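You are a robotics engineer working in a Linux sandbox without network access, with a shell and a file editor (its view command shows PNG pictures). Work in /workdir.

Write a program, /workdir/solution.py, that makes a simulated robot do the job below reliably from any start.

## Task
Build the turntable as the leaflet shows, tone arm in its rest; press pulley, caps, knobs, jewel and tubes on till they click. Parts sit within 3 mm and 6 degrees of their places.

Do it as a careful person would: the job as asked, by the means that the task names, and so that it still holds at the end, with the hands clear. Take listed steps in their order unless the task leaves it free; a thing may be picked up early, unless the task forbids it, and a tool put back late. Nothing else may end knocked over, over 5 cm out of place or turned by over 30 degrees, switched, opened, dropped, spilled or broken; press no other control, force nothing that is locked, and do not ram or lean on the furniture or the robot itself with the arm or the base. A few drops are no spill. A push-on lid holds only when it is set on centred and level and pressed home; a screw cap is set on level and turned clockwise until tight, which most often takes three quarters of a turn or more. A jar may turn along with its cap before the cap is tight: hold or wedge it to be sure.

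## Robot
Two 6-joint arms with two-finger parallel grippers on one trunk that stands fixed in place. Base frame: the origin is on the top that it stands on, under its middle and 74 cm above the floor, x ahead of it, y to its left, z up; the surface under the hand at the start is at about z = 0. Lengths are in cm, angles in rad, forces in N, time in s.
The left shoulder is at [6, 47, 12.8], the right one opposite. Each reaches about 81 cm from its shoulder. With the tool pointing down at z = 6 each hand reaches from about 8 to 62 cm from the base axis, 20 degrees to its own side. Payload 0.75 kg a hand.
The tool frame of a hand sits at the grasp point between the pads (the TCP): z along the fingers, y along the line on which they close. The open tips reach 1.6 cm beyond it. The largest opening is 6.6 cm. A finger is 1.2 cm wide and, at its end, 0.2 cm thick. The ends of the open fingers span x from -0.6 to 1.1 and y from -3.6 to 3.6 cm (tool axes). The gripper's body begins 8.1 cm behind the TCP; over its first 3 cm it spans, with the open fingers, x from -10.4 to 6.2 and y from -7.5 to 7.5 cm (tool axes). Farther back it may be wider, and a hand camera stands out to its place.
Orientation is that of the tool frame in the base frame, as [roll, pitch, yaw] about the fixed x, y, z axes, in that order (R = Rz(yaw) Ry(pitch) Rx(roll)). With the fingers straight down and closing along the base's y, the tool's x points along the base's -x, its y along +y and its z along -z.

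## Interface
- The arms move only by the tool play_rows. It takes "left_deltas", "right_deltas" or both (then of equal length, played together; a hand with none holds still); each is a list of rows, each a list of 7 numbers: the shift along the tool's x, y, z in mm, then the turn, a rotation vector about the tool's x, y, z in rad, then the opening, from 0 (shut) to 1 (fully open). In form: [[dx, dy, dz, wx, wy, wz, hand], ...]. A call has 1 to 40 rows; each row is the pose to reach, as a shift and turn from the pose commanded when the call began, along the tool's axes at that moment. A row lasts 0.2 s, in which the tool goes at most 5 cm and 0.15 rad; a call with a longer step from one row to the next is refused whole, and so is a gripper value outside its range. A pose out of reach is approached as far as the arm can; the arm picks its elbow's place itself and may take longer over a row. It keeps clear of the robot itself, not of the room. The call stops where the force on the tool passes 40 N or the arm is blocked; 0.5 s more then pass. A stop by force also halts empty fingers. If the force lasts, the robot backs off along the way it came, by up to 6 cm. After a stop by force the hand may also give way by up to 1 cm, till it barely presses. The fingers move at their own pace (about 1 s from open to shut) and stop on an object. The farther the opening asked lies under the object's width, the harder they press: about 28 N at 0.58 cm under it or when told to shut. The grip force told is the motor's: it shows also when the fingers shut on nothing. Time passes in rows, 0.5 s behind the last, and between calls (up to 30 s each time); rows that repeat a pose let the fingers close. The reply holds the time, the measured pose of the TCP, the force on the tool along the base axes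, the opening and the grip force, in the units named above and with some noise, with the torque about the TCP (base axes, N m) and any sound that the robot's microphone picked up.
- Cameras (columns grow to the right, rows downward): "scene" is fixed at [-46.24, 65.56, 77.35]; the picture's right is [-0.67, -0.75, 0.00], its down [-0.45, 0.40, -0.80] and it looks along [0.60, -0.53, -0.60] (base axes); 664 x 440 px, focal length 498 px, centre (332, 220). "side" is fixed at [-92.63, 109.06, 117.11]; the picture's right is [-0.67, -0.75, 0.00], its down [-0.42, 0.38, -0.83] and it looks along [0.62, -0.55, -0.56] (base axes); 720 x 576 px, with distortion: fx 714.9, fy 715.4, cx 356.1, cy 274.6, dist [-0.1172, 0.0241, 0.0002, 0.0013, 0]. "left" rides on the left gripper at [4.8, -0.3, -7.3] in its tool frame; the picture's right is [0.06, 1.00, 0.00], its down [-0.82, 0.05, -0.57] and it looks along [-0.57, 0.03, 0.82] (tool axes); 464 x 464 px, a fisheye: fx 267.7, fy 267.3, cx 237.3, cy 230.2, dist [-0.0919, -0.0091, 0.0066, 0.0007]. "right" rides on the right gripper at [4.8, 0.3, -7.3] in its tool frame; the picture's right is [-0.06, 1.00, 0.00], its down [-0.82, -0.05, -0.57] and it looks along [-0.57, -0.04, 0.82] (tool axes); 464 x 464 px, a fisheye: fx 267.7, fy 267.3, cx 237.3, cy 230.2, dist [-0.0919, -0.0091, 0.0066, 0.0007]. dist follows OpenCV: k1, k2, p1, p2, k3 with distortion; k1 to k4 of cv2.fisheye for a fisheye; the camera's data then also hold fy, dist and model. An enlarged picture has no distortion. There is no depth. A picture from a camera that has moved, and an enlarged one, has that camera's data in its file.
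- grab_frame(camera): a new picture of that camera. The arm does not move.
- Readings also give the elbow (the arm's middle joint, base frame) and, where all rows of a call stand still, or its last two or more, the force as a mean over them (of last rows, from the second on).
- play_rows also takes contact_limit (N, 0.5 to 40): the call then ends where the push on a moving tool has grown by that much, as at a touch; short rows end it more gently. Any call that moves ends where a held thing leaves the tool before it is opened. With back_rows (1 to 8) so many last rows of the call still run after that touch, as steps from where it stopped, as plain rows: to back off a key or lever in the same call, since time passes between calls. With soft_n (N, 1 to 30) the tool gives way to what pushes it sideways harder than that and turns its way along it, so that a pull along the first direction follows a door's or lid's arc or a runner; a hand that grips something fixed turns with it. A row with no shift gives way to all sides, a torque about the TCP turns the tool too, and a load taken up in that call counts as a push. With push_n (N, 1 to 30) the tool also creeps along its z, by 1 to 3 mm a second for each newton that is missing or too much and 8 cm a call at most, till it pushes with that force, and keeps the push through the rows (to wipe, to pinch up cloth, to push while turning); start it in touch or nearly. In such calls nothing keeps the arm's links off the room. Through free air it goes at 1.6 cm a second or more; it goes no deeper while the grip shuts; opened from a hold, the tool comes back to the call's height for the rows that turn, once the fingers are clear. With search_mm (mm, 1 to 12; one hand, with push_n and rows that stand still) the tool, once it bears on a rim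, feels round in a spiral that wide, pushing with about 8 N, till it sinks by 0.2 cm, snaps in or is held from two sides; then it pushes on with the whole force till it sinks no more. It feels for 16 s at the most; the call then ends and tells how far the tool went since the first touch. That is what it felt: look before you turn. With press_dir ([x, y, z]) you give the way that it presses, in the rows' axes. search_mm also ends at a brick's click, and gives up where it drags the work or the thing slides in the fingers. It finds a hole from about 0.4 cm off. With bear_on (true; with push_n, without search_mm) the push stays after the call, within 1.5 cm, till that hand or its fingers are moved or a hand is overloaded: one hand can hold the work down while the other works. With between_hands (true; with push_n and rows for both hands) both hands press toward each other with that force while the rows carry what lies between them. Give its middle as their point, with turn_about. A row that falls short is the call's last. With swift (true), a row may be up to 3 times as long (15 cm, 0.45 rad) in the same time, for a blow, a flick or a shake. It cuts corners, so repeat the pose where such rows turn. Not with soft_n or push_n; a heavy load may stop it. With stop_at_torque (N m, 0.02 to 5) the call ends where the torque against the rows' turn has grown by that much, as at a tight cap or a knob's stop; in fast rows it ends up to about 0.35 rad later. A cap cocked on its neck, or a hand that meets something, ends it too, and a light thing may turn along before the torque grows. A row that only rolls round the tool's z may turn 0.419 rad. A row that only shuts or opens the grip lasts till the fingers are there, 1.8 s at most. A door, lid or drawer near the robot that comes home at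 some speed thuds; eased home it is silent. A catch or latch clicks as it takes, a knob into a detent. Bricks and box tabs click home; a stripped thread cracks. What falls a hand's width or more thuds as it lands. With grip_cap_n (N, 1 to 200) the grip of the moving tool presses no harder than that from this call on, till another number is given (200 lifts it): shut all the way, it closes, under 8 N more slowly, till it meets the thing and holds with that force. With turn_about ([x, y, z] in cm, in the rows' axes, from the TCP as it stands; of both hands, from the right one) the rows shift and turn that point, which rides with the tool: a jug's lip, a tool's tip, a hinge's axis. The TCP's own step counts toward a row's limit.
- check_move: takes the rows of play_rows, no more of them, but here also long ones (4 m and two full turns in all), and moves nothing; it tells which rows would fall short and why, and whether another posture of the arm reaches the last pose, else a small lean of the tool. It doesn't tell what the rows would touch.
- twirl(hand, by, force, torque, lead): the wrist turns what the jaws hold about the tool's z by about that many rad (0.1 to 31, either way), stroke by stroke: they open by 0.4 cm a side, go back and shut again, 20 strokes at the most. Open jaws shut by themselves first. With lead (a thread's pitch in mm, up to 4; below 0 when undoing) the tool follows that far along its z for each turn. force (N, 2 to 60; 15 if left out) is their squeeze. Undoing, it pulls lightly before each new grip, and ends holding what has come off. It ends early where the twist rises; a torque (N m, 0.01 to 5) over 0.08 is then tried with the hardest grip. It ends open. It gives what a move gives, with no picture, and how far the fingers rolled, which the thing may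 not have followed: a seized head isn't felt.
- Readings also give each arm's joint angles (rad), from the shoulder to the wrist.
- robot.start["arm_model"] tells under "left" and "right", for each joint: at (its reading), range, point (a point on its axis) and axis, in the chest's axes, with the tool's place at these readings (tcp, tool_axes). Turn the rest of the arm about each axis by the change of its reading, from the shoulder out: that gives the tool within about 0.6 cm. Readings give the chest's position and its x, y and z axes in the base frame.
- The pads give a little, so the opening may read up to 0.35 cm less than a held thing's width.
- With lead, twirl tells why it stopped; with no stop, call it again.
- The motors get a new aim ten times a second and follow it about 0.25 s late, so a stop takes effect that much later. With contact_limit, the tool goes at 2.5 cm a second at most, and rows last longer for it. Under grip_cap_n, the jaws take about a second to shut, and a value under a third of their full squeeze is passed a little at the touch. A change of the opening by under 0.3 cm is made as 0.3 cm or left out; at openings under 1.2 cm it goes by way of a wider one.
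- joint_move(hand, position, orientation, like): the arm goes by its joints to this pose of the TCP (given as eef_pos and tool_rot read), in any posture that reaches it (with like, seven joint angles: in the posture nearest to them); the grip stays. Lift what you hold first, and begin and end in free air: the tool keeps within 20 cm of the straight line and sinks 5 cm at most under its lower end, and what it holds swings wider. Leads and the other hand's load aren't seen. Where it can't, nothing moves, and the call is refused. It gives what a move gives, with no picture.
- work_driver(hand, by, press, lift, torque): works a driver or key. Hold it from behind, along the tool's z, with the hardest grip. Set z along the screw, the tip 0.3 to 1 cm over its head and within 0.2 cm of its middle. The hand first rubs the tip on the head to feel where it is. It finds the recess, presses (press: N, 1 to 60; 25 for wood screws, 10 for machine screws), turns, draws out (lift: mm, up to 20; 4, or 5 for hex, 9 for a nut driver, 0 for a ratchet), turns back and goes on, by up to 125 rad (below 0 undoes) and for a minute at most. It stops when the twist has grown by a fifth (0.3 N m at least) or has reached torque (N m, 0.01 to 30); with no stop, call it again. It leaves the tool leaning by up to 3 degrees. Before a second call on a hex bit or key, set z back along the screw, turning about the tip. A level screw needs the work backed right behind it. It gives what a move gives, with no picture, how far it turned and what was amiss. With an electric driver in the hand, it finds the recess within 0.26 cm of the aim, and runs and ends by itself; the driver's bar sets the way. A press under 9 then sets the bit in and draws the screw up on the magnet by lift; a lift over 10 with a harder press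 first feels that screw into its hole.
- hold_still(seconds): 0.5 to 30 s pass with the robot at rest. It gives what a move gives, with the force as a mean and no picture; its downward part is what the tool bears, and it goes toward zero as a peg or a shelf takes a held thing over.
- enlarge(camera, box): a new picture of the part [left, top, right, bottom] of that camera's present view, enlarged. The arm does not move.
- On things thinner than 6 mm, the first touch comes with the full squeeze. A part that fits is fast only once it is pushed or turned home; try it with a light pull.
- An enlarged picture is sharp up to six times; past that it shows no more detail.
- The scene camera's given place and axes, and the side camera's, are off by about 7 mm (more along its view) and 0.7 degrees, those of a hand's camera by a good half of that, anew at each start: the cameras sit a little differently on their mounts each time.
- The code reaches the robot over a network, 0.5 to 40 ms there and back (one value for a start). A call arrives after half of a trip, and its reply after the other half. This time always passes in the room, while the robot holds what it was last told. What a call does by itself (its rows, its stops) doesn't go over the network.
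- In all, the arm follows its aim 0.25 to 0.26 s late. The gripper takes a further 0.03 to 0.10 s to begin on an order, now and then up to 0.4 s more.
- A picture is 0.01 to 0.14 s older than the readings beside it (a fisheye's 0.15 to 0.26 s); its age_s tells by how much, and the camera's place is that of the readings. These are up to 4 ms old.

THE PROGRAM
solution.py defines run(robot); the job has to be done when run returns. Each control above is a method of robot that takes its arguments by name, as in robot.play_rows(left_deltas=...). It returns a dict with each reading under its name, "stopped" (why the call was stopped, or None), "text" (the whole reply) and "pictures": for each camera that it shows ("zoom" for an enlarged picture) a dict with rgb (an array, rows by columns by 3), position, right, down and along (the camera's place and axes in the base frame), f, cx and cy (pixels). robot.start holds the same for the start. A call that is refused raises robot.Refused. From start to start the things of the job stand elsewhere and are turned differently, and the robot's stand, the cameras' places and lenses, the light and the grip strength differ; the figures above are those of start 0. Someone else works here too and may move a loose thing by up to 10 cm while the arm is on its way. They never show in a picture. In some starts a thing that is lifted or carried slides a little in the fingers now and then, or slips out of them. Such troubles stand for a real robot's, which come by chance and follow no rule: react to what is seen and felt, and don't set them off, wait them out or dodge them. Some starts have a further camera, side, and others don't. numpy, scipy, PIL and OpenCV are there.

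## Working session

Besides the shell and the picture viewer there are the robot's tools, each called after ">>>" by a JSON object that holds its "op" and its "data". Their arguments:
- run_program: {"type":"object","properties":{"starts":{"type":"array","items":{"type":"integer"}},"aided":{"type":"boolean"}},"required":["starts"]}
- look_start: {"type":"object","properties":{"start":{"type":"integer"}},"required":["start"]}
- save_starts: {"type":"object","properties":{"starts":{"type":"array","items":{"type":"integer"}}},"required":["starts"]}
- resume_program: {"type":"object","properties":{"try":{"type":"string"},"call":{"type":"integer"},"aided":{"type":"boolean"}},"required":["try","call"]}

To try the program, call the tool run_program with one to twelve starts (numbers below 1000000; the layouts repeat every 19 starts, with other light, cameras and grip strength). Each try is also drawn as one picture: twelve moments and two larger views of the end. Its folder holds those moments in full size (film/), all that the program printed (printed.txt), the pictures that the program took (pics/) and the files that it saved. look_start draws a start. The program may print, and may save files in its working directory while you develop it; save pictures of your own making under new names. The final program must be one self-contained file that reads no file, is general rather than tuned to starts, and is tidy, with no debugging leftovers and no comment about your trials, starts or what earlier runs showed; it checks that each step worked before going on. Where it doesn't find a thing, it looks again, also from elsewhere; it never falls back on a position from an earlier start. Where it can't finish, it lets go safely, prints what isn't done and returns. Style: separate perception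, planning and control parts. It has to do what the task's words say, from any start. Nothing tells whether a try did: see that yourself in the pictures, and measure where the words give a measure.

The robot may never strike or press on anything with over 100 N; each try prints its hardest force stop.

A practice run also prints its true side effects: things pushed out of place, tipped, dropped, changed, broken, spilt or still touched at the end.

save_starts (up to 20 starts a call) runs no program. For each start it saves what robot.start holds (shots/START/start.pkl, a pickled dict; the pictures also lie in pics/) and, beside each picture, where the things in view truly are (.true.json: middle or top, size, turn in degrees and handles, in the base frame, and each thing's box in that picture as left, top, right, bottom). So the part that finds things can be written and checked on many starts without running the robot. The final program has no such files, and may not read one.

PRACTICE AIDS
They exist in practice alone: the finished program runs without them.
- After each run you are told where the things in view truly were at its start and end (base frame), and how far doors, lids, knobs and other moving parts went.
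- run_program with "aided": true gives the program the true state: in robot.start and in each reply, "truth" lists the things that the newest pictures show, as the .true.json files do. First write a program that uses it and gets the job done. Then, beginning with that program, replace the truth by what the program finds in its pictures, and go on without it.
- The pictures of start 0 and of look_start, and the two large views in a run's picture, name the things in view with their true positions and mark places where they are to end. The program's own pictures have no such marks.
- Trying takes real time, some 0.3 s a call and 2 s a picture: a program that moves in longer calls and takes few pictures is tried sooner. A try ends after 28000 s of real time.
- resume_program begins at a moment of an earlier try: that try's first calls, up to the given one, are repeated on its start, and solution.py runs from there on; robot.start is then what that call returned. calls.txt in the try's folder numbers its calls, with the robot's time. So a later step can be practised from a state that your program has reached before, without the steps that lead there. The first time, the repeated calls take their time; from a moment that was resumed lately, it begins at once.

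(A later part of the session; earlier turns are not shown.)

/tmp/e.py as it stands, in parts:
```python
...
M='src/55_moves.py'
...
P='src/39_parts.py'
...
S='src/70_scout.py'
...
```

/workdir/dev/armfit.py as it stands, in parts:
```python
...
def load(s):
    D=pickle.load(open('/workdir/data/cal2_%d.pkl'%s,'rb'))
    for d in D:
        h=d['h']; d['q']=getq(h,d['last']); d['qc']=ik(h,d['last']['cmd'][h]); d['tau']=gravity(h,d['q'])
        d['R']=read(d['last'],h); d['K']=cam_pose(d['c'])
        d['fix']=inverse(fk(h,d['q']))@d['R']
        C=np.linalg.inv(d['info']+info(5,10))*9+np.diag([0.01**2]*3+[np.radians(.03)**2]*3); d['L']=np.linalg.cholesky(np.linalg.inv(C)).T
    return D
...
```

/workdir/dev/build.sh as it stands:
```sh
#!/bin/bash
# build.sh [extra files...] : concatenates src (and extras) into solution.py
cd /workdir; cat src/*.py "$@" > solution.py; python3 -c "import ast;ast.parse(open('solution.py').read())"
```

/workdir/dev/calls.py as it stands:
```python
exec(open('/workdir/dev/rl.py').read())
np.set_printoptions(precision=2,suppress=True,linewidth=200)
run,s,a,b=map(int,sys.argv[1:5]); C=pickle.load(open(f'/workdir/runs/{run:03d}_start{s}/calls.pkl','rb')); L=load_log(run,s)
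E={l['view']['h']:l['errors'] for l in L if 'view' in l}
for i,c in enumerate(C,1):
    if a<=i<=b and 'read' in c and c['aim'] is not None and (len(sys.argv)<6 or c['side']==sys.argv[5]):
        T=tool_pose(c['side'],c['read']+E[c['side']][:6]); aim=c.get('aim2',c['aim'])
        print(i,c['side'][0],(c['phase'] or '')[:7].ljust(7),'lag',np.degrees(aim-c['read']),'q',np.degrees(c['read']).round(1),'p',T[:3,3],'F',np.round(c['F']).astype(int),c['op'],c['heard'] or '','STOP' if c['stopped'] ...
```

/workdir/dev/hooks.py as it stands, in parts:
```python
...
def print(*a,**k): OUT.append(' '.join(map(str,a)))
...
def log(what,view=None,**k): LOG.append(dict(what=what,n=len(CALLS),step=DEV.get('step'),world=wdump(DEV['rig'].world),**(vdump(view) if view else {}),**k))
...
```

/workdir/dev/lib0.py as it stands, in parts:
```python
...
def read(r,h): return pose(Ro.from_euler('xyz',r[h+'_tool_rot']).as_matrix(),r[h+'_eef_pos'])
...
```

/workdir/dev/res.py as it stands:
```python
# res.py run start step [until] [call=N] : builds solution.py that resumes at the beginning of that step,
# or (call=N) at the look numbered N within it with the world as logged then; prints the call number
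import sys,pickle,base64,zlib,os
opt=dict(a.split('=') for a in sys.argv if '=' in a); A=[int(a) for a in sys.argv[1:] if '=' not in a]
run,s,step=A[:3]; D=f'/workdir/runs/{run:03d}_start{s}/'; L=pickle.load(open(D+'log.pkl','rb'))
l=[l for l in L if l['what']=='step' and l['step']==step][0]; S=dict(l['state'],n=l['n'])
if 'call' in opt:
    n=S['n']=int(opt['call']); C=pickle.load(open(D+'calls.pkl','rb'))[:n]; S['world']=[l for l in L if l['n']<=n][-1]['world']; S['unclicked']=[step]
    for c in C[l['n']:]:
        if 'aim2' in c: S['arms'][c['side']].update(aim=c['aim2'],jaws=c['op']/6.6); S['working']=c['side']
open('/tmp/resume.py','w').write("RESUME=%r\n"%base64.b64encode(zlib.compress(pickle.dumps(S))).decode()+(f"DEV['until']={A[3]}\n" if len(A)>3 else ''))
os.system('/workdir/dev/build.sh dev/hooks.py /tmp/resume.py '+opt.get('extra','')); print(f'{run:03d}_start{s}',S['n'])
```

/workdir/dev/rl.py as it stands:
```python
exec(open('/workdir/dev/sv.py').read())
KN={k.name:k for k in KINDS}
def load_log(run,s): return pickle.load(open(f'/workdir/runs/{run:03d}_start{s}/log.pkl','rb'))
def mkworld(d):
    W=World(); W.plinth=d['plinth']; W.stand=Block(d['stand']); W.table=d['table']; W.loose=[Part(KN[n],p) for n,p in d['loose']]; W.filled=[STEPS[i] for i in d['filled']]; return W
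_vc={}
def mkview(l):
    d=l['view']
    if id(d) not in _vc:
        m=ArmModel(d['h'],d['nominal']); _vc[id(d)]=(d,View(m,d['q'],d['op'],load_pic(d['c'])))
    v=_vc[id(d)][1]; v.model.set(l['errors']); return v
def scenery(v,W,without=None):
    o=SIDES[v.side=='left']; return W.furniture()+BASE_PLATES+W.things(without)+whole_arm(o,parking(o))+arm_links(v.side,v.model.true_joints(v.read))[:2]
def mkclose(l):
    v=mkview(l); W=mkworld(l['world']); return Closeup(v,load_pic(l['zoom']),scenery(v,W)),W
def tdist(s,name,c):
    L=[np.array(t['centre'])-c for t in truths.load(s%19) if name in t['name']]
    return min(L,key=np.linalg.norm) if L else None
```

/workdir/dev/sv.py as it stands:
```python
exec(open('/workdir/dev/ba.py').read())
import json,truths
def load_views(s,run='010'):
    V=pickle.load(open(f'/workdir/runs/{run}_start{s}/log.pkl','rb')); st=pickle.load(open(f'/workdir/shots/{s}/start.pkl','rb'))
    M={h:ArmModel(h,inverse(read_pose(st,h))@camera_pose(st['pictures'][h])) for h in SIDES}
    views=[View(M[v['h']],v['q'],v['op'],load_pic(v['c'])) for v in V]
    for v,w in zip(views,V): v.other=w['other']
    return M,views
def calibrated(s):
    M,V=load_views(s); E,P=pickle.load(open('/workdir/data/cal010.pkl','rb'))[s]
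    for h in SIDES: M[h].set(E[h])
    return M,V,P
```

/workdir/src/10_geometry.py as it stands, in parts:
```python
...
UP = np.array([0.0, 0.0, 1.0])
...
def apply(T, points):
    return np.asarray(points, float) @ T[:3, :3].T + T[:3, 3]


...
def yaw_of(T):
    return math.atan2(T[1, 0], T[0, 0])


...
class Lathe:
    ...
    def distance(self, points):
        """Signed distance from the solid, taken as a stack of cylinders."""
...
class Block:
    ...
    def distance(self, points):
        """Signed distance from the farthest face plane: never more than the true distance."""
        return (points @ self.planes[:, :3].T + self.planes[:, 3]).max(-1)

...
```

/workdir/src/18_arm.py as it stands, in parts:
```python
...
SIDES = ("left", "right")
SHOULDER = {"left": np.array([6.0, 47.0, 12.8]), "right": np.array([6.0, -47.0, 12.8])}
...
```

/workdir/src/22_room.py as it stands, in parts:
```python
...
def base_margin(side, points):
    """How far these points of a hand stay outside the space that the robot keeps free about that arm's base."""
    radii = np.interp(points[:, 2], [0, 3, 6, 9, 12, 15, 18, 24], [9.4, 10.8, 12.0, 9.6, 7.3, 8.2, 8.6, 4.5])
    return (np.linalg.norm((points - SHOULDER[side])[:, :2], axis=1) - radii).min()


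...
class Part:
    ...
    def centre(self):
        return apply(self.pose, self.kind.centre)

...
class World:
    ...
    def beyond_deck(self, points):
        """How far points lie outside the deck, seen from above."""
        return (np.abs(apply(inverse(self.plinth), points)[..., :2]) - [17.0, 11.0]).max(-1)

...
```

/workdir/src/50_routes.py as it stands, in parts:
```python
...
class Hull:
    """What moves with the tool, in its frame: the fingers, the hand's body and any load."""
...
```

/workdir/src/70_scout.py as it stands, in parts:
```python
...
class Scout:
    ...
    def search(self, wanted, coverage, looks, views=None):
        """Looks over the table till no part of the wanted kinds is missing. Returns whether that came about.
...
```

View /tmp/a.png

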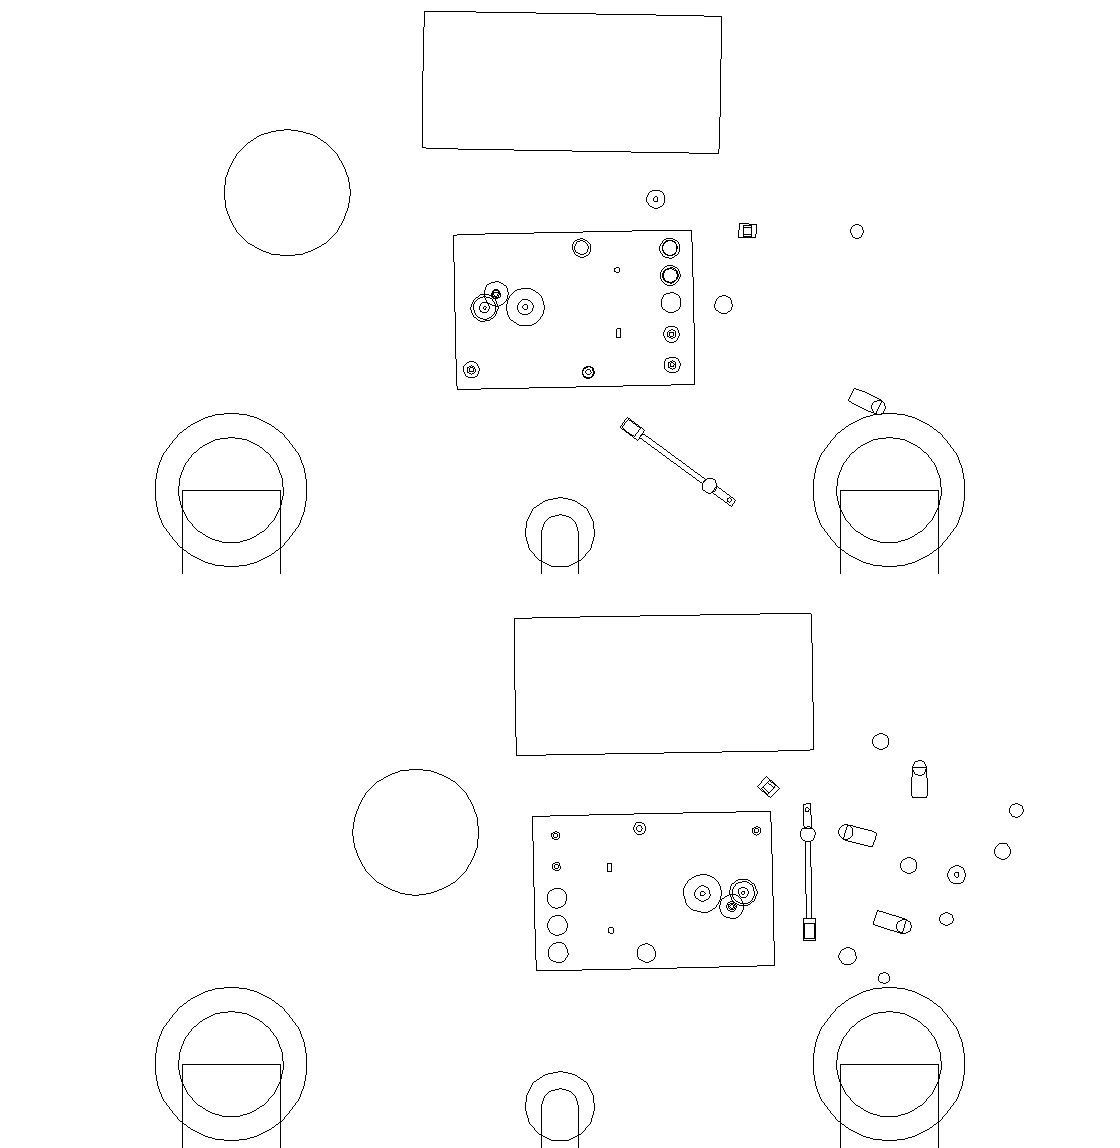

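```bash
cd /workdir && cat > /tmp/t.py <<'E'
import pickle
for s in (14,15):
    C=pickle.load(open(f'/workdir/runs/019_start{s}/calls.pkl','rb'))
    print(s,len(C),[c['name'] for c in C[-5:]])
    for i,c in enumerate(C):
        if c['name']=='check_move': print(i,c['step'],c.get('text','REFUSED')[:420].replace('\n',' | '))
E
python3 /tmp/t.py | cut -c1-460 | head -50; tail -3 runs/019_start15/calls.txt | cut -c1-300; grep -n "check_move" runs/019_start15/calls.txt | head -20 | cut -c1-200
```

```text
14 420 ['play_rows', 'play_rows', 'play_rows', 'grab_frame', 'play_rows']
66 0 right hand would fall short: row 28, 29, 30, 31, 32, 33, 34, 35 (row 28: the arm would meet the robot's body; short by 0.5 cm and 0.0 rad; no clear posture reaches the last pose from here)
67 0 right hand would fall short: row 28, 29, 30, 31, 32, 33, 34, 35, 36 (row 28: the arm would meet the robot's body; short by 1.0 cm and 0.0 rad; no clear posture reaches the last pose from here)
68 0 right hand would fall short: row 29, 30, 31, 32, 33, 34, 35, 36 (row 29: the arm would meet the robot's body; short by 0.8 cm and 0.0 rad; no clear posture reaches the last pose from here)
69 0 right hand would fall short: row 28, 29, 30, 31, 32, 33, 34, 35 (row 28: the arm would meet the robot's body; short by 0.6 cm and 0.0 rad; no clear posture reaches the last pose from here)
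70 0 right hand would fall short: row 28, 29, 30, 31, 32, 33, 34, 35, 36 (row 28: the arm would meet the robot's body; short by 1.1 cm and 0.0 rad; no clear posture reaches the last pose from here)
71 0 right hand would fall short: row 29, 30, 31, 32, 33, 34, 35, 36 (row 29: the arm would meet the robot's body; short by 1.0 cm and 0.0 rad; no clear posture reaches the last pose from here)
362 11 every row is in reach
398 12 left hand would fall short: row 20, 21, 22, 23, 24, 25, 26, 27, 28, 29, 30, 31 (row 20: joint 6 at its end (1 is at the shoulder); short by 0.3 cm and 0.419 rad; another posture of the arm reaches the last pose)
399 12 every row is in reach
15 301 ['play_rows', 'play_rows', 'play_rows', 'grab_frame', 'play_rows']
80 0 right hand would fall short: row 9 (row 9: joint 6 at its end (1 is at the shoulder); short by 1.1 cm and 3.386 rad; another posture of the arm reaches the last pose)
81 0 right hand would fall short: row 9 (row 9: joint 6 at its end (1 is at the shoulder); short by 1.1 cm and 3.386 rad; another posture of the arm reaches the last pose)
82 0 right hand would fall short: row 9, 15, 16, 17, 18, 19, 20, 21, 22, 23, 24, 25, 26, 27, 28, 29, 30, 31, 32, 33, 34, 35 (row 9: joint 6 at its end (1 is at the shoulder); short by 1.1 cm and 3.386 rad; another posture of the arm reaches the last pose)
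83 0 right hand would fall short: row 9 (row 9: joint 6 at its end (1 is at the shoulder); short by 1.1 cm and 3.386 rad; another posture of the arm reaches the last pose)
84 0 right hand would fall short: row 9, 12, 13, 14, 15, 16, 17, 18, 19, 20, 21, 22, 23, 24, 25, 26, 27, 28, 29, 30, 31, 32, 33, 34, 35 (row 9: joint 6 at its end (1 is at the shoulder); short by 1.1 cm and 3.386 rad; another posture of the arm reaches the last pose)
85 0 right hand would fall short: row 9 (row 9: joint 6 at its end (1 is at the shoulder); short by 1.1 cm and 3.386 rad; another posture of the arm reaches the last pose)
86 0 right hand would fall short: row 9, 11, 12, 13, 14, 15, 16, 17, 18, 19, 20, 21, 22, 23, 24, 25, 26, 27, 28, 29, 30, 31, 32, 33, 34, 35 (row 9: joint 6 at its end (1 is at the shoulder); short by 1.1 cm and 3.386 rad; no clear posture reaches the last pose from here; it does with the tool turned by [-0.209, 0.157, 0.0] rad about the base axes)
87 0 right hand would fall short: row 9, 33, 34, 35 (row 9: joint 6 at its end (1 is at the shoulder); short by 1.1 cm and 3.386 rad; no clear posture reaches the last pose from here; it does with the tool turned by [-0.244, 0.087, 0.0] rad about the base axes)
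88 0 right hand would fall short: row 9, 10, 11, 12, 13, 14, 15, 16, 17, 18, 19, 20, 21, 22, 23, 24, 25, 26, 27, 28, 29, 30, 31, 32, 33, 34 (row 9: joint 6 at its end (1 is at the shoulder); short by 1.1 cm and 3.386 rad; no clear posture reaches the last pose from here; it does with the tool turned by [0.017, 0.262, -0.052] rad about the base axes)
89 0 right hand would fall short: row 9, 32, 33, 34 (row 9: joint 6 at its end (1 is at the shoulder); short by 1.1 cm and 3.386 rad; no clear posture reaches the last pose from here; it does with the tool turned by [-0.262, 0.017, 0.035] rad about the base axes)
90 0 right hand would fall short: row 9, 10, 11, 12, 13, 14, 15, 16, 17, 18, 19, 20, 21, 22, 23, 24, 25, 26, 27, 28, 29, 30, 31, 32, 33, 34 (row 9: joint 6 at its end (1 is at the shoulder); short by 1.1 cm and 3.386 rad; no clear posture reaches the last pose from here; it does with the tool turned by [0.087, 0.244, -0.052] rad about the base axes)
91 0 right hand would fall short: row 9 (row 9: joint 6 at its end (1 is at the shoulder); short by 1.1 cm and 3.386 rad; another posture of the arm reaches the last pose)
92 0 right hand would fall short: row 9, 10, 11, 12, 13, 14, 15, 16, 17, 18, 19, 20, 21, 22, 23, 24, 25, 26, 27, 28, 29, 30, 31, 32, 33, 34 (row 9: joint 6 at its end (1 is at the shoulder); short by 1.1 cm and 3.386 rad; another posture of the arm reaches the last pose)
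93 0 right hand would fall short: row 9 (row 9: joint 6 at its end (1 is at the shoulder); short by 1.1 cm and 3.386 rad; another posture of the arm reaches the last pose)
94 0 right hand would fall short: row 9, 34 (row 9: joint 6 at its end (1 is at the shoulder); short by 1.1 cm and 3.386 rad; no clear posture reaches the last pose from here; it does with the tool turned by [-0.209, 0.157, -0.035] rad about the base axes)
95 0 right hand would fall short: row 9, 32, 33, 34 (row 9: joint 6 at its end (1 is at the shoulder); short by 1.1 cm and 3.386 rad; no clear posture reaches the last pose from here; it does with the tool turned by [-0.244, 0.087, 0.035] rad about the base axes)
96 0 right hand would fall short: row 9 (row 9: joint 6 at its end (1 is at the shoulder); short by 1.1 cm and 3.386 rad; another posture of the arm reaches the last pose)
97 0 right hand would fall short: row 9 (row 9: joint 6 at its end (1 is at the shoulder); short by 1.1 cm and 3.386 rad; another posture of the arm reaches the last pose)
98 0 right hand would fall short: row 9, 10, 11, 12, 13, 14, 15, 16, 17, 18, 19, 20, 21, 22, 23, 24, 25, 26, 27, 28, 29, 30, 31, 32, 33, 34, 35 (row 9: joint 6 at its end (1 is at the shoulder); short by 1.1 cm and 3.386 rad; another posture of the arm reaches the last pose)
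99 0 right hand would fall short: row 9 (row 9: joint 6 at its end (1 is at the shoulder); short by 1.1 cm and 3.386 rad; another posture of the arm reaches the last pose)
100 0 right hand would fall short: row 9, 10, 11, 12, 13, 14, 15, 16, 17, 18, 19, 20, 21, 22, 23, 24, 25, 26, 27, 28, 29, 30, 31, 32, 33, 34, 35 (row 9: joint 6 at its end (1 is at the shoulder); short by 1.1 cm and 3.386 rad; another posture of the arm reaches the last pose)
101 0 right hand would fall short: row 9 (row 9: joint 6 at its end (1 is at the shoulder); short by 1.1 cm and 3.386 rad; another posture of the arm reaches the last pose)
102 0 right hand would fall short: row 9, 10, 11, 12, 13, 14, 15, 16, 17, 18, 19, 20, 21, 22, 23, 24, 25, 26, 27, 28, 29, 30, 31, 32, 33, 34 (row 9: joint 6 at its end (1 is at the shoulder); short by 1.1 cm and 3.386 rad; another posture of the arm reaches the last pose)
103 0 right hand would fall short: row 9 (row 9: joint 6 at its end (1 is at the shoulder); short by 1.1 cm and 3.386 rad; another posture of the arm reaches the last pose)
104 0 right hand would fall short: row 9, 10, 11, 12, 13, 14, 15, 16, 17, 18, 19, 20, 21, 22, 23, 24, 25, 26, 27, 28, 29, 30, 31, 32, 33, 34 (row 9: joint 6 at its end (1 is at the shoulder); short by 1.1 cm and 3.386 rad; another posture of the arm reaches the last pose)
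105 0 right hand would fall short: row 9 (row 9: joint 6 at its end (1 is at the shoulder); short by 1.1 cm and 3.386 rad; another posture of the arm reaches the last pose)
106 0 right hand would fall short: row 9, 16, 17, 18, 19, 20, 21, 22, 23, 24, 25, 26, 27, 28, 29, 30, 31, 32, 33, 34, 35, 36, 37 (row 9: joint 6 at its end (1 is at the shoulder); short by 1.1 cm and 3.386 rad; no clear posture reaches the last pose from here; it does with the tool turned by [-0.262, 0.017, 0.052] rad about the base axes)
107 0 right hand would fall short: row 9, 16, 17, 18, 19, 20, 21, 22, 23, 24, 25, 26, 27, 28, 29, 30, 31, 32, 33, 34, 35, 36, 37 (row 9: joint 6 at its end (1 is at the shoulder); short by 1.1 cm and 3.386 rad; another posture of the arm reaches the last pose)
108 0 right hand would fall short: row 9 (row 9: joint 6 at its end (1 is at the shoulder); short by 1.1 cm and 3.386 rad; another posture of the arm reaches the last pose)
109 0 right hand would fall short: row 9, 12, 13, 14, 15, 16, 17, 18, 19, 20, 21, 22, 23, 24, 25, 26, 27, 28, 29, 30, 31, 32, 33, 34, 35, 36, 37 (row 9: joint 6 at its end (1 is at the shoulder); short by 1.1 cm and 3.386 rad; no clear posture reaches the last pose from here; it does with the tool turned by [-0.227, 0.087, 0.087] rad about the base axes)
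110 0 right hand would fall short: row 9, 16, 17, 18, 19, 20, 21, 22, 23, 24, 25, 26, 27, 28, 29, 30, 31, 32, 33, 34, 35, 36, 37 (row 9: joint 6 at its end (1 is at the shoulder); short by 1.1 cm and 3.386 rad; another posture of the arm reaches the last pose)
111 0 right hand would fall short: row 9 (row 9: joint 6 at its end (1 is at the shoulder); short by 1.1 cm and 3.386 rad; another posture of the arm reaches the last pose)
112 0 right hand would fall short: row 9, 12, 13, 14, 15, 16, 17, 18, 19, 20, 21, 22, 23, 24, 25, 26, 27, 28, 29, 30, 31, 32, 33, 34, 35, 36, 37 (row 9: joint 6 at its end (1 is at the shoulder); short by 1.1 cm and 3.386 rad; another posture of the arm reaches the last pose)
113 0 right hand would fall short: row 9 (row 9: joint 6 at its end (1 is at the shoulder); short by 1.1 cm and 3.386 rad; another posture of the arm reaches the last pose)
114 0 right hand would fall short: row 9, 11, 12, 13, 14, 15, 16, 17, 18, 19, 20, 21, 22, 23, 24, 25, 26, 27, 28, 29, 30, 31, 32, 33, 34, 35, 36 (row 9: joint 6 at its end (1 is at the shoulder); short by 1.1 cm and 3.386 rad; no clear posture reaches the last pose from here; it does with the tool turned by [-0.367, 0.262, 0.262] rad about the base axes)
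115 0 right hand would fall short: row 9, 33, 34, 35, 36 (row 9: joint 6 at its end (1 is at the shoulder); short by 1.1 cm and 3.386 rad; no clear posture reaches the last pose from here)
116 0 right hand would fall short: row 9 (row 9: joint 6 at its end (1 is at the shoulder); short by 1.1 cm and 3.386 rad; another posture of the arm reaches the last pose)
187 2 left hand would fall short: row 30, 31, 32, 33, 34, 35 (row 30: the arm would meet the robot's body; short by 0.3 cm and 0.0 rad; no clear posture reaches the last pose from here; it does with the tool turned by [0.052, 0.14, -0.209] rad about the base axes)
188 2 every row is in reach
299 732.0 s play_rows
300 732.0 s grab_frame
301 740.9 s play_rows
81:81 227.2 s check_move
82:82 227.3 s check_move
83:83 227.3 s check_move
84:84 227.3 s check_move
85:85 227.3 s check_move
86:86 227.4 s check_move
87:87 227.4 s check_move
88:88 227.4 s check_move
89:89 227.6 s check_move
90:90 227.6 s check_move
91:91 227.7 s check_move
92:92 227.7 s check_move
93:93 227.7 s check_move
94:94 227.7 s check_move
95:95 227.8 s check_move
96:96 227.8 s check_move
97:97 228.2 s check_move
98:98 228.3 s check_move
99:99 228.4 s check_move
100:100 228.4 s check_move
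```

```bash
cd /workdir && cat > /tmp/t.py <<'E'
exec(open('/workdir/dev/rl.py').read())
import glob,re
np.set_printoptions(precision=1,suppress=True,linewidth=200)
best={}
for f in sorted(glob.glob('runs/01[5-9]_start*/log.pkl')):
    r,s=map(int,re.search(r'(\d+)_start(\d+)',f).groups())
    if r==18: continue
    best[s%19]=(r,s)
Ws={}
for k,(r,s) in sorted(best.items()):
    L=load_log(r,s); st=[l for l in L if l['what']=='step']; Ws[k]=(st[0] if st else L[-1])['world']
pickle.dump(Ws,open('data/worlds.pkl','wb'))
D=collections.defaultdict(list); M=collections.defaultdict(list); P=collections.defaultdict(list); N=[]; S=collections.defaultdict(list)
for k,d in Ws.items():
    W=mkworld(d); print(k,len(W.loose),W.plinth[:2,3],round(np.degrees(yaw_of(W.plinth))),W.stand.corners[[0,4],:2].ravel(),np.ravel(W.table))
    for p in W.loose:
        D[p.kind.name].append(min(np.linalg.norm((p.centre-SHOULDER[s])[:2]) for s in SIDES)); M[p.kind.name].append(np.linalg.norm(p.centre[:2]))
        pts=apply(p.pose,p.kind.points); P[p.kind.name].append(W.beyond_deck(pts).min()); S[p.kind.name].append(W.stand.distance(pts*[1,1,0]+0.2*UP).min())
        N.append(min(min(so.distance(pts).min() for so in o.solids) for o in W.loose if o is not p))
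for n in D: print(n.ljust(15),'base',np.sort(D[n])[[0,1,2,-1]],'mast',np.sort(M[n])[:2],'plinth',np.sort(P[n])[:3],'stand',np.sort(S[n])[:2])
print(np.sort(N)[:40:2])
E
python3 /tmp/t.py
```

```text
0 20 [18.6 12.8] 90 [ 52.7 -14.2  51.3  28.2] [ -4.  74. -62.  78.]
1 20 [31.4 -2.2] -93 [ 53.6 -22.7  54.4  19.7] [ -4.   74.5 -71.5  68. ]
2 20 [31.5 -3.8] -91 [ 54.6 -22.7  55.4  19.7] [ -4.  75. -66.  68.]
3 20 [29.6 13.3] -88 [46.1 -7.2 46.9 35.2] [ -4.   69.5 -56.5  83. ]
4 20 [32.3 10.2] -91 [ 52.6 -15.2  53.4  27.2] [ -4.   74.5 -62.   78. ]
5 20 [31.6 -5. ] -162 [ 54.1 -23.7  54.9  18.7] [ -4.   75.  -67.5  68. ]
6 20 [27.8  1.6] -90 [ 52.9 -20.7  52.1  21.7] [ -4.   74.5 -71.5  67.5]
7 20 [31.8  8.2] -90 [ 53.6 -12.7  54.4  29.7] [ -4.   74.  -61.5  77.5]
8 20 [25.9  0.5] -180 [53.6 -6.7 54.4 35.7] [ -4.   75.5 -61.5  78.5]
9 19 [25.3 12.9] 5 [ 54.4 -13.7  53.6  28.7] [ -4.   75.5 -61.5  78.5]
10 20 [34.6  9.4] -91 [49.1 -6.7 49.9 35.7] [ -4.   74.5 -62.   77.5]
11 20 [34.   8.6] -96 [ 49.9 -15.2  49.1  27.2] [ -4.   73.5 -60.5  78.5]
12 20 [32.8 10.6] -91 [ 53.1 -14.2  53.9  28.2] [ -4.   75.  -61.5  78. ]
13 20 [21.8  5.4] 101 [ 52.1 -13.2  52.9  29.2] [ -4.  74. -62.  78.]
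14 20 [31.8 -2.1] -89 [ 54.1 -22.7  54.9  19.7] [ -4.   74.5 -71.5  68. ]
15 20 [ 30.7 -13.4] 91 [ 50.9 -36.2  50.1   6.2] [ -4.   75.  -82.5  68. ]
16 19 [29.5 -5.8] 10 [ 51.  -26.1  54.   16.1] [ -4.   74.5 -72.5  68. ]
17 20 [31.6  7.5] -95 [ 53.1 -12.7  53.9  29.7] [ -4.   74.5 -61.5  78. ]
18 20 [31.9  7.7] -91 [ 51.  -15.6  54.   26.6] [ -4.  75. -62.  78.]
knob            base [12.5 14.3 15.3 55.5] mast [ 9.3 10. ] plinth [2.1 2.5 4.3] stand [2.4 3.7]
tube            base [12.8 17.1 18.3 62.5] mast [11.6 16.5] plinth [1.4 1.5 1.7] stand [2.3 2.7]
idler cap       base [16.9 18.8 21.3 57. ] mast [13.7 15.8] plinth [7.  8.3 8.7] stand [1.7 3.5]
counterweight   base [12.5 15.4 16.5 56.4] mast [14.4 14.4] plinth [3.1 3.2 4.2] stand [11.1 14.9]
spindle cap     base [17.9 21.9 22.3 60.1] mast [19.  20.5] plinth [3.5 4.6 5. ] stand [2.9 4.5]
tone arm        base [19.7 24.2 29.7 58.7] mast [19.6 22.9] plinth [1.9 2.4 2.6] stand [4.7 5. ]
arm rest        base [19.1 19.8 26.5 52.1] mast [17.9 20. ] plinth [1.6 1.9 2.6] stand [3.7 5.5]
lamp jewel      base [12.3 14.6 17.2 56.3] mast [18.7 22.6] plinth [3.8 5.2 6.1] stand [2.6 8. ]
capacitor       base [16.4 18.5 18.8 60.7] mast [15.  22.1] plinth [7.6 9.3 9.4] stand [3.7 4.1]
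motor pulley    base [13.1 14.6 16.2 63.1] mast [15.8 22. ] plinth [5.  8.7 8.9] stand [ 3.3 10.3]
thrust bearing  base [13.  13.9 16.3 38.5] mast [21.9 28. ] plinth [2.8 2.9 9.5] stand [15.4 21.3]
drive drum      base [13.8 14.3 15.6 39.8] mast [21.  21.4] plinth [2.6 5.7 5.8] stand [11.6 23.2]
idler wheel     base [12.1 17.4 18.9 46.9] mast [14.4 14.5] plinth [2.9 3.2 4. ] stand [ 5.4 15.9]
platter         base [26.9 29.8 32.5 47.1] mast [43.7 44.2] plinth [2.5 2.6 4.7] stand [3.7 4.4]
motor           base [12.6 13.3 13.6 57. ] mast [17.3 20.6] plinth [2.2 3.2 3.5] stand [7.  8.7]
arm pillar      base [15.3 15.6 16.  55.4] mast [12.9 22.2] plinth [2.2 3.2 5.1] stand [3.7 5.4]
[1.6 2.  2.2 2.3 2.3 2.3 2.3 2.4 2.5 2.5 2.6 2.6 2.6 2.7 2.7 2.7 2.7 2.8 2.8 2.8]
```

```bash
cd /workdir && ls data exp dev runs | head -150 | tr '\n' ' '; echo; cat dev/cm.py | head -30; grep -l check_move exp/*
```

```text
data: arm1.pkl cal010.pkl cal2_1.pkl cal2_14.pkl cal_1.pkl cal_14.pkl plinth.pkl worlds.pkl  dev: aim.py armfit.py ba.py build.sh calls.py caltest.py cm.py ed.py hooks.py lib0.py model0.py mont.py paints.py partfit.py plantest.py rectest.py res.py rl.py st.py sv.py truths.py viz.py  exp: e1.py e10.py e2.py e3.py e4.py e5.py e6.py e7.py e8.py e9.py  runs: 002_start1 003_start1 004_start1 005_start1 005_start14 005_start18 005_start3 006_start1 007_start1 007_start14 008_start1 009_start1 010_start0 010_start1 010_start14 010_start18 010_start3 010_start7 011_start2 011_start4 011_start5 011_start6 012_start1 013_start1 013_start2 013_start5 013_start6 014_start5 015_start0 015_start1 015_start3 015_start4 015_start5 015_start6 015_start7 015_start8 016_start5 017_start10 017_start11 017_start12 017_start2 017_start3 017_start5 017_start7 017_start9 018_start10 019_start13 019_start14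 019_start15 019_start16 019_start17 019_start18 019_start5 019_start9 
exec(open('/workdir/dev/rl.py').read())
import re
D=pickle.load(open('/workdir/runs/016_start5/cm.pkl','rb'))
for i,d in enumerate(D):
    t=d['text']; d['ok']='every row' in t; d['hit']='short: row 4 (row 4: the arm would meet' in t; d['T']=tool_pose(d['side'],d['q']); d['mast']=i>=900
    if d['hit']:
        d['short']=float(re.search(r'short by ([\d.]+) cm',t)[1]); F=tool_pose(d['side'],d['qf']); u=unit(F[:3,3]-d['T'][:3,3]); d['B']=shifted(d['T'],u*d['short'])
D=[d for d in D if d['ok'] or d['hit']]
exp/e10.py
exp/e5.py
```

```bash
cd /workdir && cat exp/e10.py; cat > /tmp/t.py <<'E'
exec(open('/workdir/dev/cm.py').read())
np.set_printoptions(precision=2,suppress=True,linewidth=200)
B=[d for d in D if not d['mast']]; print(len(B),sum(d['hit'] for d in B),B[0].keys())
m=lambda d,T: base_margin(d['side'],apply(T,Hull(d['op']).guarded))
print('ok',np.percentile([m(d,d['T']) for d in B if d['ok']],[0,1,3,10,30]))
print('hit',np.percentile([m(d,d['T']) for d in B if d['hit']],[70,90,97,99,100]))
print('boundary',np.percentile([m(d,d['B']) for d in B if d['hit']],[1,10,30,50,70,90,99]))
E
python3 /tmp/t.py
```

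```text
import pickle
def run(robot):
    world=World(); rig=Rig(robot,world); rig.begin(); rng=np.random.default_rng(0); D=[]
    def ask(side,tool):
        arm=rig.arms[side]; q=joints_for(side,tool)
        out=tool[:2,3]-SHOULDER[side][:2]; 
        far=shifted(tool,[*(unit(out)*max(0,26-np.linalg.norm(out))),8.0]) if np.linalg.norm(out)<30 else raised(side,shifted(tool,[12,0,0]),tool[2,3]+4)
        qf=joints_for(side,far)
        if not within_limits(qf) or not within_limits(q,0.1): return
        rows=arm.rows_to([*np.linspace(arm.aim,qf,4)[1:],q])
        try: t=robot.check_move(**{f'{side}_deltas':rows})['text']
        except robot.Refused as e: t='REF '+str(e)
        D.append(dict(side=side,q=q,qf=qf,text=t))
    while len(D)<900:
        side=SIDES[rng.integers(2)]; b=rng.uniform(-1.9,1.9); r=rng.uniform(9,21)
        p=SHOULDER[side]*[1,1,0]+[r*math.cos(b),r*math.sin(b),rng.uniform(1.2,7)]
        t=rng.uniform(0,1)**1.5*1.0
        R=rot(rot_z(rng.uniform(0,6.3))@[t,0,0])@hand_down(p,b+rng.choice([0,1])*rng.uniform(-3,3))[:3,:3]
        ask(side,pose(p,R))
    while len(D)<1700:
        side=SIDES[rng.integers(2)]; p=np.array([rng.uniform(0,22),rng.uniform(-20,20),rng.uniform(1.2,12)])
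        if np.hypot(*p[:2])<6: continue
        t=rng.uniform(0,1)**1.5*1.0
        R=rot(rot_z(rng.uniform(0,6.3))@[t,0,0])@hand_down(p,rng.uniform(-3.2,3.2))[:3,:3]
        ask(side,pose(p,R))
    pickle.dump(D,open('cm.pkl','wb')); print(D[0]['text'][:300])
844 410 dict_keys(['side', 'q', 'qf', 'text', 'ok', 'hit', 'T', 'mast', 'short', 'B'])Traceback (most recent call last):
  File "/tmp/t.py", line 5, in <module>
    print('ok',np.percentile([m(d,d['T']) for d in B if d['ok']],[0,1,3,10,30]))
                              ~^^^^^^^^^^
  File "/tmp/t.py", line 4, in <lambda>
    m=lambda d,T: base_margin(d['side'],apply(T,Hull(d['op']).guarded))
                                                     ~^^^^^^
KeyError: 'op'
```

```bash
cd /workdir && cat > /tmp/t.py <<'E'
exec(open('/workdir/dev/cm.py').read())
np.set_printoptions(precision=2,suppress=True,linewidth=200)
B=[d for d in D if not d['mast']]
for op in (6.6,3.0):
  m=lambda d,T: base_margin(d['side'],apply(T,Hull(op).guarded))
  print('ok',np.percentile([m(d,d['T']) for d in B if d['ok']],[0,1,3,10,30]))
  print('hit',np.percentile([m(d,d['T']) for d in B if d['hit']],[70,90,97,99,100]))
  print('boundary',np.percentile([m(d,d['B']) for d in B if d['hit']],[1,10,30,50,70,90,99]))
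print(collections.Counter(re.sub(r'[-\d.]+','#',d['text'])[:200] for d in B).most_common(6))
print(B[0]['text'],[d['text'] for d in B if d['hit']][:3])
E
python3 /tmp/t.py
```

```text
ok [-2.44 -0.69 -0.32  0.39  2.15]
hit [-1.62 -0.33  0.56  0.91  2.9 ]
boundary [-3.14 -1.51 -0.42  0.07  0.54  1.08  2.48]
ok [-2.44 -0.78 -0.32  0.46  2.15]
hit [-1.66 -0.31  0.61  1.23  2.9 ]
boundary [-3.14 -1.51 -0.42 -0.01  0.43  1.51  2.53]
[('every row is in reach', 434), ("right hand would fall short: row # (row #: the arm would meet the robot's body; short by # cm and # rad; no clear posture reaches the last pose from here)", 151), ("left hand would fall short: row # (row #: the arm would meet the robot's body; short by # cm and # rad; no clear posture reaches the last pose from here)", 125), ("right hand would fall short: row # (row #: the arm would meet the robot's body; short by # cm and # rad; no clear posture reaches the last pose from here; it does with the tool turned by [#, #, #] rad", 75), ("left hand would fall short: row # (row #: the arm would meet the robot's body; short by # cm and # rad; no clear posture reaches the last pose from here; it does with the tool turned by [#, #, #] rad ", 59)]
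right hand would fall short: row 4 (row 4: the arm would meet the robot's body; short by 6.2 cm and 0.0 rad; no clear posture reaches the last pose from here) ["right hand would fall short: row 4 (row 4: the arm would meet the robot's body; short by 6.2 cm and 0.0 rad; no clear posture reaches the last pose from here)", "left hand would fall short: row 4 (row 4: the arm would meet the robot's body; short by 2.9 cm and 0.0 rad; no clear posture reaches the last pose from here)", "right hand would fall short: row 4 (row 4: the arm would meet the robot's body; short by 1.6 cm and 0.0 rad; no clear posture reaches the last pose from here; it does with the tool turned by [-0.489, -0.175, 0.105] rad about the base axes)"]
```

```bash
cd /workdir && sed -n 22,36p runs/019_start5/dev.txt | cut -c1-330; for r in 013 015; do grep -A9 "^1 motor pulley" runs/${r}_start5/dev.txt | cut -c1-330; done; echo; cat > /tmp/t.py <<'E'
import re,glob,collections
R=collections.defaultdict(list)
for f in sorted(glob.glob('runs/01[579]_start*/dev.txt')):
    how=None
    for line in open(f):
        m=re.match(r'(\d+) (.*) call',line)
        if m: name=m[2]
        if line.startswith(' move'): how='h'
        if line.startswith(' poke'): how='p'
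        if line.startswith(' press') and 'snap' in line:
            t=re.findall(r'(-?\d+),(-?\d+),(-?\d+) \([^)]*\) (snap)?',line); i=[k for k,x in enumerate(t) if x[3]][0]
            R[name].append(f"{f.split('/')[1][1:].replace('_start',':')}{how}{t[i-1][2]}/{t[i][2]}")
for k,v in R.items(): print(k,*v)
E
python3 /tmp/t.py
```

```text
 poke Poke(side='left', hold=None, tilt=20)
 press 1,-2,4 (8,-11,31)  -4,6,6 (-6,-1,28)  -2,2,13 (-10,2,19)  3,-4,19 (-10,4,17)  7,-7,25 (-12,6,18)  0,3,25 (-23,19,14)  -4,6,26 (-33,28,15)  -1,4,30 (-32,29,14)  4,-1,33 (-33,31,13)  0,1,1 (-27,21,26)  
 after 0.72 0.01 [-0.05, -0.02, 0.19] [-0.0, -0.0, -0.0]
2 idler wheel call 163
 move  left 0 -30 up seat [27.82, 43.6, 0.48] cost 2.56 cpu 7
 hover 0.8 [27.79, 43.51, 0.5]
 held 0.61 [-0.08, 0.01, -0.06] [0.0, 0.0, 0.0]
 down [-0.02, 0.02, 2.07] [1.93, 1.38, 1.32, 0.63, 0.51, 0.52, 0.53, 0.52] [0.06, 0.11]
 held 0.6 [-0.13, 0.0, 0.37] [-0.0, -0.0, -0.0]
 down [0.02, -0.02, 1.96] [1.51, 0.88, 0.13] [0.03, 0.04]
 press 2,-2,4 (3,4,13)  -3,1,8 (3,4,13)  1,-1,0 (4,4,13)  
 after 0.57 0.2 [0.01, -0.02, 0.11] [1.0, 0.0, -0.0]
3 thrust bearing call 197
 move  left 0 12 up seat [16.17, 22.89, 0.59] cost 1.54 cpu 1
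 hover 0.69 [16.15, 22.82, 0.57]

motor pulley 15:0p19/22 15:1p20/22 15:3p19/21 15:4p15/22 15:6p19/21 15:7p18/21 15:8p20/18 17:10h6/15 17:11p16/19 17:12p23/25 17:2h12/14 17:3p18/21 17:7p15/18 17:9p16/20 19:13p16/16 19:14h13/16 19:15p16/18 19:17h4/14 19:18p18/18 19:9p14/17
idler cap 15:0p21/20 15:1p18/26 15:3h10/17 15:4p19/23 15:6p14/17 15:7p20/23 15:8p16/21 17:10h7/12 17:11h16/19 17:12p19/23 17:2p16/18 17:3h15/17 17:7p19/21 19:13h15/20 19:14h18/19 19:15h12/15 19:17h7/14 19:18p19/22 19:5h10/13 19:9p18/21
lamp jewel 15:0p6/14 15:1h8/17 15:3h7/12 15:4h7/11 15:6h8/15 15:7h4/17 15:8h14/18 17:10h9/17 17:11h15/16 17:12p11/15 17:2h10/16 17:3h11/16 17:7h1/12 19:13h6/11 19:14h7/14 19:17h1/9 19:18h1/7 19:5h4/12 19:9h11/15
knob 15:0h8/12 15:0p22/25 15:0p19/22 15:1h10/13 15:1p19/24 15:1h6/15 15:3p10/14 15:3h17/22 15:3h15/20 15:4h8/16 15:4h8/13 15:4p7/15 15:6p15/19 15:6h17/20 15:6p15/20 15:7h13/19 15:7p22/22 15:7h14/20 15:8p14/18 15:8h16/20 15:8h14/20 17:10p20/21 17:10h16/20 17:10h15/21 17:11p17/20 17:11p19/23 17:11h5/13 17:12p19/22 17:12h13/17 17:12h9/17 17:2h16/17 17:2h15/17 17:2h14/21 17:3h16/19 17:3h4/15 17:3h14/20 17:7h14/18 17:7p18/23 17:7h11/17 19:13p19/23 19:13h16/19 19:13h6/10 19:14h14/17 19:14p15/18 19:14p18/24 19:17p18/21 19:17h6/12 19:17h6/15 19:18h14/18 19:18p14/20 19:18h9/13 19:5h9/16 19:5p14/16 19:5h12/18 19:9p19/21 19:9h14/18 19:9p8/13
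tube 15:0h7/15 15:0h3/18 15:0h3/21 15:1h5/10 15:1p15/17 15:1h1/23 15:3h2/8 15:3h4/23 15:3h4/20 15:4h2/13 15:4h11/14 15:4p11/14 15:6h13/16 15:6h8/12 15:6h1/9 15:7h12/17 15:7h2/21 15:7h13/16 15:8h12/16 15:8h2/22 15:8h2/21 17:10h14/14 17:11h5/12 17:11h3/8 17:11h10/27 17:12h2/12 17:2h2/20 17:2p20/25 17:3h4/12 17:3h3/11 17:3h3/21 17:7h12/15 17:7h9/21 17:7h2/20 19:13h3/16 19:13p15/19 19:13h16/21 19:14h16/20 19:14h15/18 19:17h13/16 19:17h14/16 19:17h17/30 19:18h3/23 19:18h6/13 19:18h10/14 19:5h3/12 19:5h2/14 19:5h6/22 19:9h12/18 19:9h12/17 19:9p7/16
spindle cap 15:0p10/15 15:1p19/24 15:3p15/19 15:4h5/15 15:6p9/14 15:8p17/22 17:11p20/27 17:3h13/17 17:7h5/16 19:17h13/19 19:5p34/6grep: runs/013_start5/dev.txt: No such file or directory
```

```bash
cd /workdir && grep -A9 "^15 spindle" runs/019_start5/dev.txt | cut -c1-330; python3 dev/calls.py 19 5 96 125 | cut -c1-200; echo "FIRM=45.0" > /tmp/x.py; python3 dev/res.py 19 5 1 2 extra=/tmp/x.py
```

```text
15 spindle cap call 480
 move  right 0 0 up seat [30.76, -28.17, 0.66] cost 1.35 cpu 2
 hover 0.63 [30.76, -28.1, 0.62]
 held 0.49 [-0.15, -0.0, -0.04] [-0.0, -0.0, 0.0]
 down [-0.08, 0.04, 1.13] [0.68, 0.68] [-0.07, -0.01]
 held 0.49 [0.0, 0.0, -0.01] [0.0, -0.0, 0.0]
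 down [0.02, 0.01, 1.3] [0.52, 0.52] [0.02, -0.12]
 held 0.47 [-0.0, 0.0, -0.0] [-0.0, -0.0, 0.0]
 down [0.02, -0.04, 1.41] [0.54, 0.47] [0.04, -0.08]
 held 0.5 [0.0, -0.0, -0.0] [0.0, -0.0, 0.0]
96 r insert  lag [ 0.32 -0.72 -0.76 -0.02 -0.07 -0.3 ] q [ 48.7  44.1  48.9   6.4  74.  148. ] p [43.76 -1.88  9.08] F [-8 -9 -1] 1.38  
97 r insert  lag [ 0.31 -1.94 -0.81 -0.04  0.25 -0.37] q [ 48.8  43.9  49.7   6.4  73.6 148.1] p [43.63 -1.96  8.85] F [12 13  0] 1.38  
98 r insert  lag [ 0.21 -0.52 -1.03  0.26  0.16 -0.38] q [ 48.9  43.9  49.3   6.1  73.8 148.1] p [43.7  -1.89  9.09] F [ -9 -10  -2] 1.38  
99 r slide_d lag [-0.14 -0.49  0.11  0.07 -0.41 -0.03] q [ 48.9  44.1  50.    6.4  72.7 147.8] p [43.69 -1.78  8.53] F [-2 -1  3] 1.38  
100 r slide_d lag [-0.14 -0.56 -0.41 -0.09  0.2   0.  ] q [ 48.8  44.6  50.3   6.1  73.1 147.9] p [43.59 -2.06  7.81] F [-7 -6 -1] 1.38  
101 r press_h lag [-0.18  0.18 -0.21 -0.17  0.25 -0.13] q [ 48.9  44.3  51.2   6.   72.1 147.9] p [43.62 -2.04  7.69] F [-6 -7  5] 1.38  
102 r press_h lag [-0.25  0.93  0.53 -0.6   0.43 -0.07] q [ 49.   44.3  51.1   5.7  72.1 147.8] p [43.63 -2.03  7.67] F [ 3  5 15] 1.38  
103 r press_h lag [-0.36  1.57  0.96 -0.73  0.75 -0.23] q [ 49.1  44.3  51.1   5.4  72.  147.9] p [43.64 -2.03  7.65] F [ 3  4 18] 1.38  
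104 r press_h lag [ 0.08 -1.27 -0.58  0.13 -0.09  0.12] q [ 49.1  44.3  51.    5.3  72.2 147.9] p [43.65 -2.02  7.77] F [-6 -7 -2] 1.38  
105 r let_go  lag [ 0.1  -1.25 -0.58  0.06 -0.02  0.15] q [ 49.1  44.2  51.    5.3  72.1 147.9] p [43.67 -2.    7.8 ] F [2 1 0] 2.27  
106 r let_go  lag [ 0.07 -2.12 -1.22  0.03  0.3   0.32] q [ 49.1  44.   45.8   5.2  77.7 148.2] p [43.66 -2.   10.8 ] F [ 1  2 -4] 2.27  
108 r poke    lag [ 0.29 -0.83 -0.56 -0.07  0.18  0.29] q [52.9 37.9 59.1 -6.6 61.7 20.1] p [44.04 -1.31 10.41] F [3 4 2] 0.0  
110 r poke    lag [ 0.28 -0.59 -0.45  0.03  0.1   0.16] q [53.  37.9 60.  -6.6 60.5 20.2] p [44.03 -1.25  9.9 ] F [2 1 3] 0.0  
111 r poke    lag [ 0.28 -0.54 -0.46  0.03  0.04  0.15] q [53.  37.9 60.1 -6.6 60.4 20.2] p [44.03 -1.25  9.86] F [-1 -2  3] 0.0  
112 r poke    lag [ 0.27 -0.5  -0.42  0.03  0.1   0.15] q [53.  38.  60.1 -6.6 60.4 20.2] p [44.03 -1.24  9.86] F [0 0 3] 0.0  
113 r poke    lag [ 0.27 -0.46 -0.78  0.01  0.43  0.11] q [53.  38.  60.4 -6.5 60.1 20.3] p [43.98 -1.28  9.66] F [1 0 2] 0.0  
114 r poke    lag [ 0.3  -0.25 -0.77 -0.02  0.42  0.03] q [52.9 38.  61.2 -6.5 59.1 20.4] p [44.01 -1.24  9.22] F [-1  0  4] 0.0  
115 r press_h lag [ 0.02  0.28 -0.13  0.1   0.62  0.14] q [52.9 38.2 60.8 -6.1 59.8 20.4] p [43.88 -1.3   9.18] F [-1 -2  7] 0.0  
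116 r press_h lag [0.03 1.06 0.39 0.68 1.26 0.01] q [52.9 38.2 60.9 -6.  59.7 20.6] p [43.87 -1.29  9.13] F [ 4  4 15] 0.0  
117 r press_h lag [ 0.15  1.69  0.96  0.79  1.58 -0.14] q [52.8 38.2 60.8 -5.6 59.8 20.7] p [43.86 -1.3   9.1 ] F [ 2  2 18] 0.0  
118 r press_h lag [ 0.3   2.39  1.44  0.53  1.55 -0.08] q [52.6 38.2 60.9 -4.9 60.3 20.7] p [43.72 -1.41  9.06] F [ 5  5 22] 0.0  
119 r press_h lag [ 0.3   2.89  1.84  0.63  1.8  -0.06] q [52.6 38.2 60.9 -4.9 60.3 20.7] p [43.71 -1.42  9.04] F [ 1 -1 24] 0.0  
120 r press_h lag [ 0.3   3.28  2.13  0.84  1.96 -0.04] q [52.6 38.2 60.9 -4.9 60.4 20.6] p [43.68 -1.44  9.02] F [ 0 -2 27] 0.0  
121 r press_h lag [0.32 3.67 2.43 1.03 2.23 0.01] q [52.6 38.2 60.9 -4.8 60.4 20.6] p [43.68 -1.43  9.02] F [ 7  7 32] 0.0  
122 r press_h lag [ 0.14 -0.89 -1.11 -0.09  0.56  0.03] q [52.6 37.9 61.2 -4.7 60.  20.6] p [43.71 -1.42  9.23] F [8 8 4] 0.0  
123 r poke    lag [ 0.1  -2.33 -0.89  0.33 -0.14 -0.64] q [52.6 37.5 57.7 -4.9 64.5 20.7] p [43.72 -1.54 11.32] F [ 1  1 -4] 0.0  
124 r check_f lag [-0.18 -1.89 -0.28  0.06 -0.14 -0.2 ] q [50.8 13.7 87.7  0.7 41.9 -1.2] p [40.29 -5.79 18.15] F [6 8 1] 6.6  
019_start5 85
```

```bash
cd /workdir && grep -A30 "^15 spindle" runs/019_start5/dev.txt | sed -n 11,24p | cut -c1-330
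```

```text
 down [-0.03, 0.02, 1.27] [0.53, 0.07] [-0.02, -0.05]
 press 7,11,2 (-2,-5,7)  -2,-1,1 (-3,-5,5)  2,4,6 (-3,-5,4)  1,4,10 (-3,-9,3)  3,4,0 (-2,-7,6)  
 after 0.62 0.0 [0.02, -0.01, 0.15] [0.0, 1.0, -0.0]
 poke Poke(side='right', hold=None, tilt=12)
 press 1,2,6 (0,7,23)  -2,-2,8 (-4,4,20)  -2,-3,13 (-18,-1,11)  2,5,23 (-16,-4,5)  0,0,22 (-17,-3,4)  1,1,26 (-18,-3,3)  5,10,34 (-18,-3,3)  5,5,6 (-14,4,9) snap CLICK
16 arm rest call 535
 move  right 0 0 up seat [25.59, -50.02, 2.89] cost 1.02 cpu 0
 hover 0.59 [25.57, -50.03, 2.91]
 held 0.42 [-0.01, -0.0, 0.1] [-0.0, -0.0, 0.0]
 down [0.02, -0.06, 1.88] [1.18, 0.08] [-0.04, -0.07]
 press 1,0,3 (-4,-7,8)  0,0,6 (-4,-8,7)  0,3,1 (-3,-6,9)  
 after 0.41 0.09 [-0.0, 0.0, -0.02] [0.0, 0.0, -0.0]
17 arm pillar call 552
 move  right 0 0 up seat [26.76, -56.54, 2.89] cost 1.0 cpu 0
```

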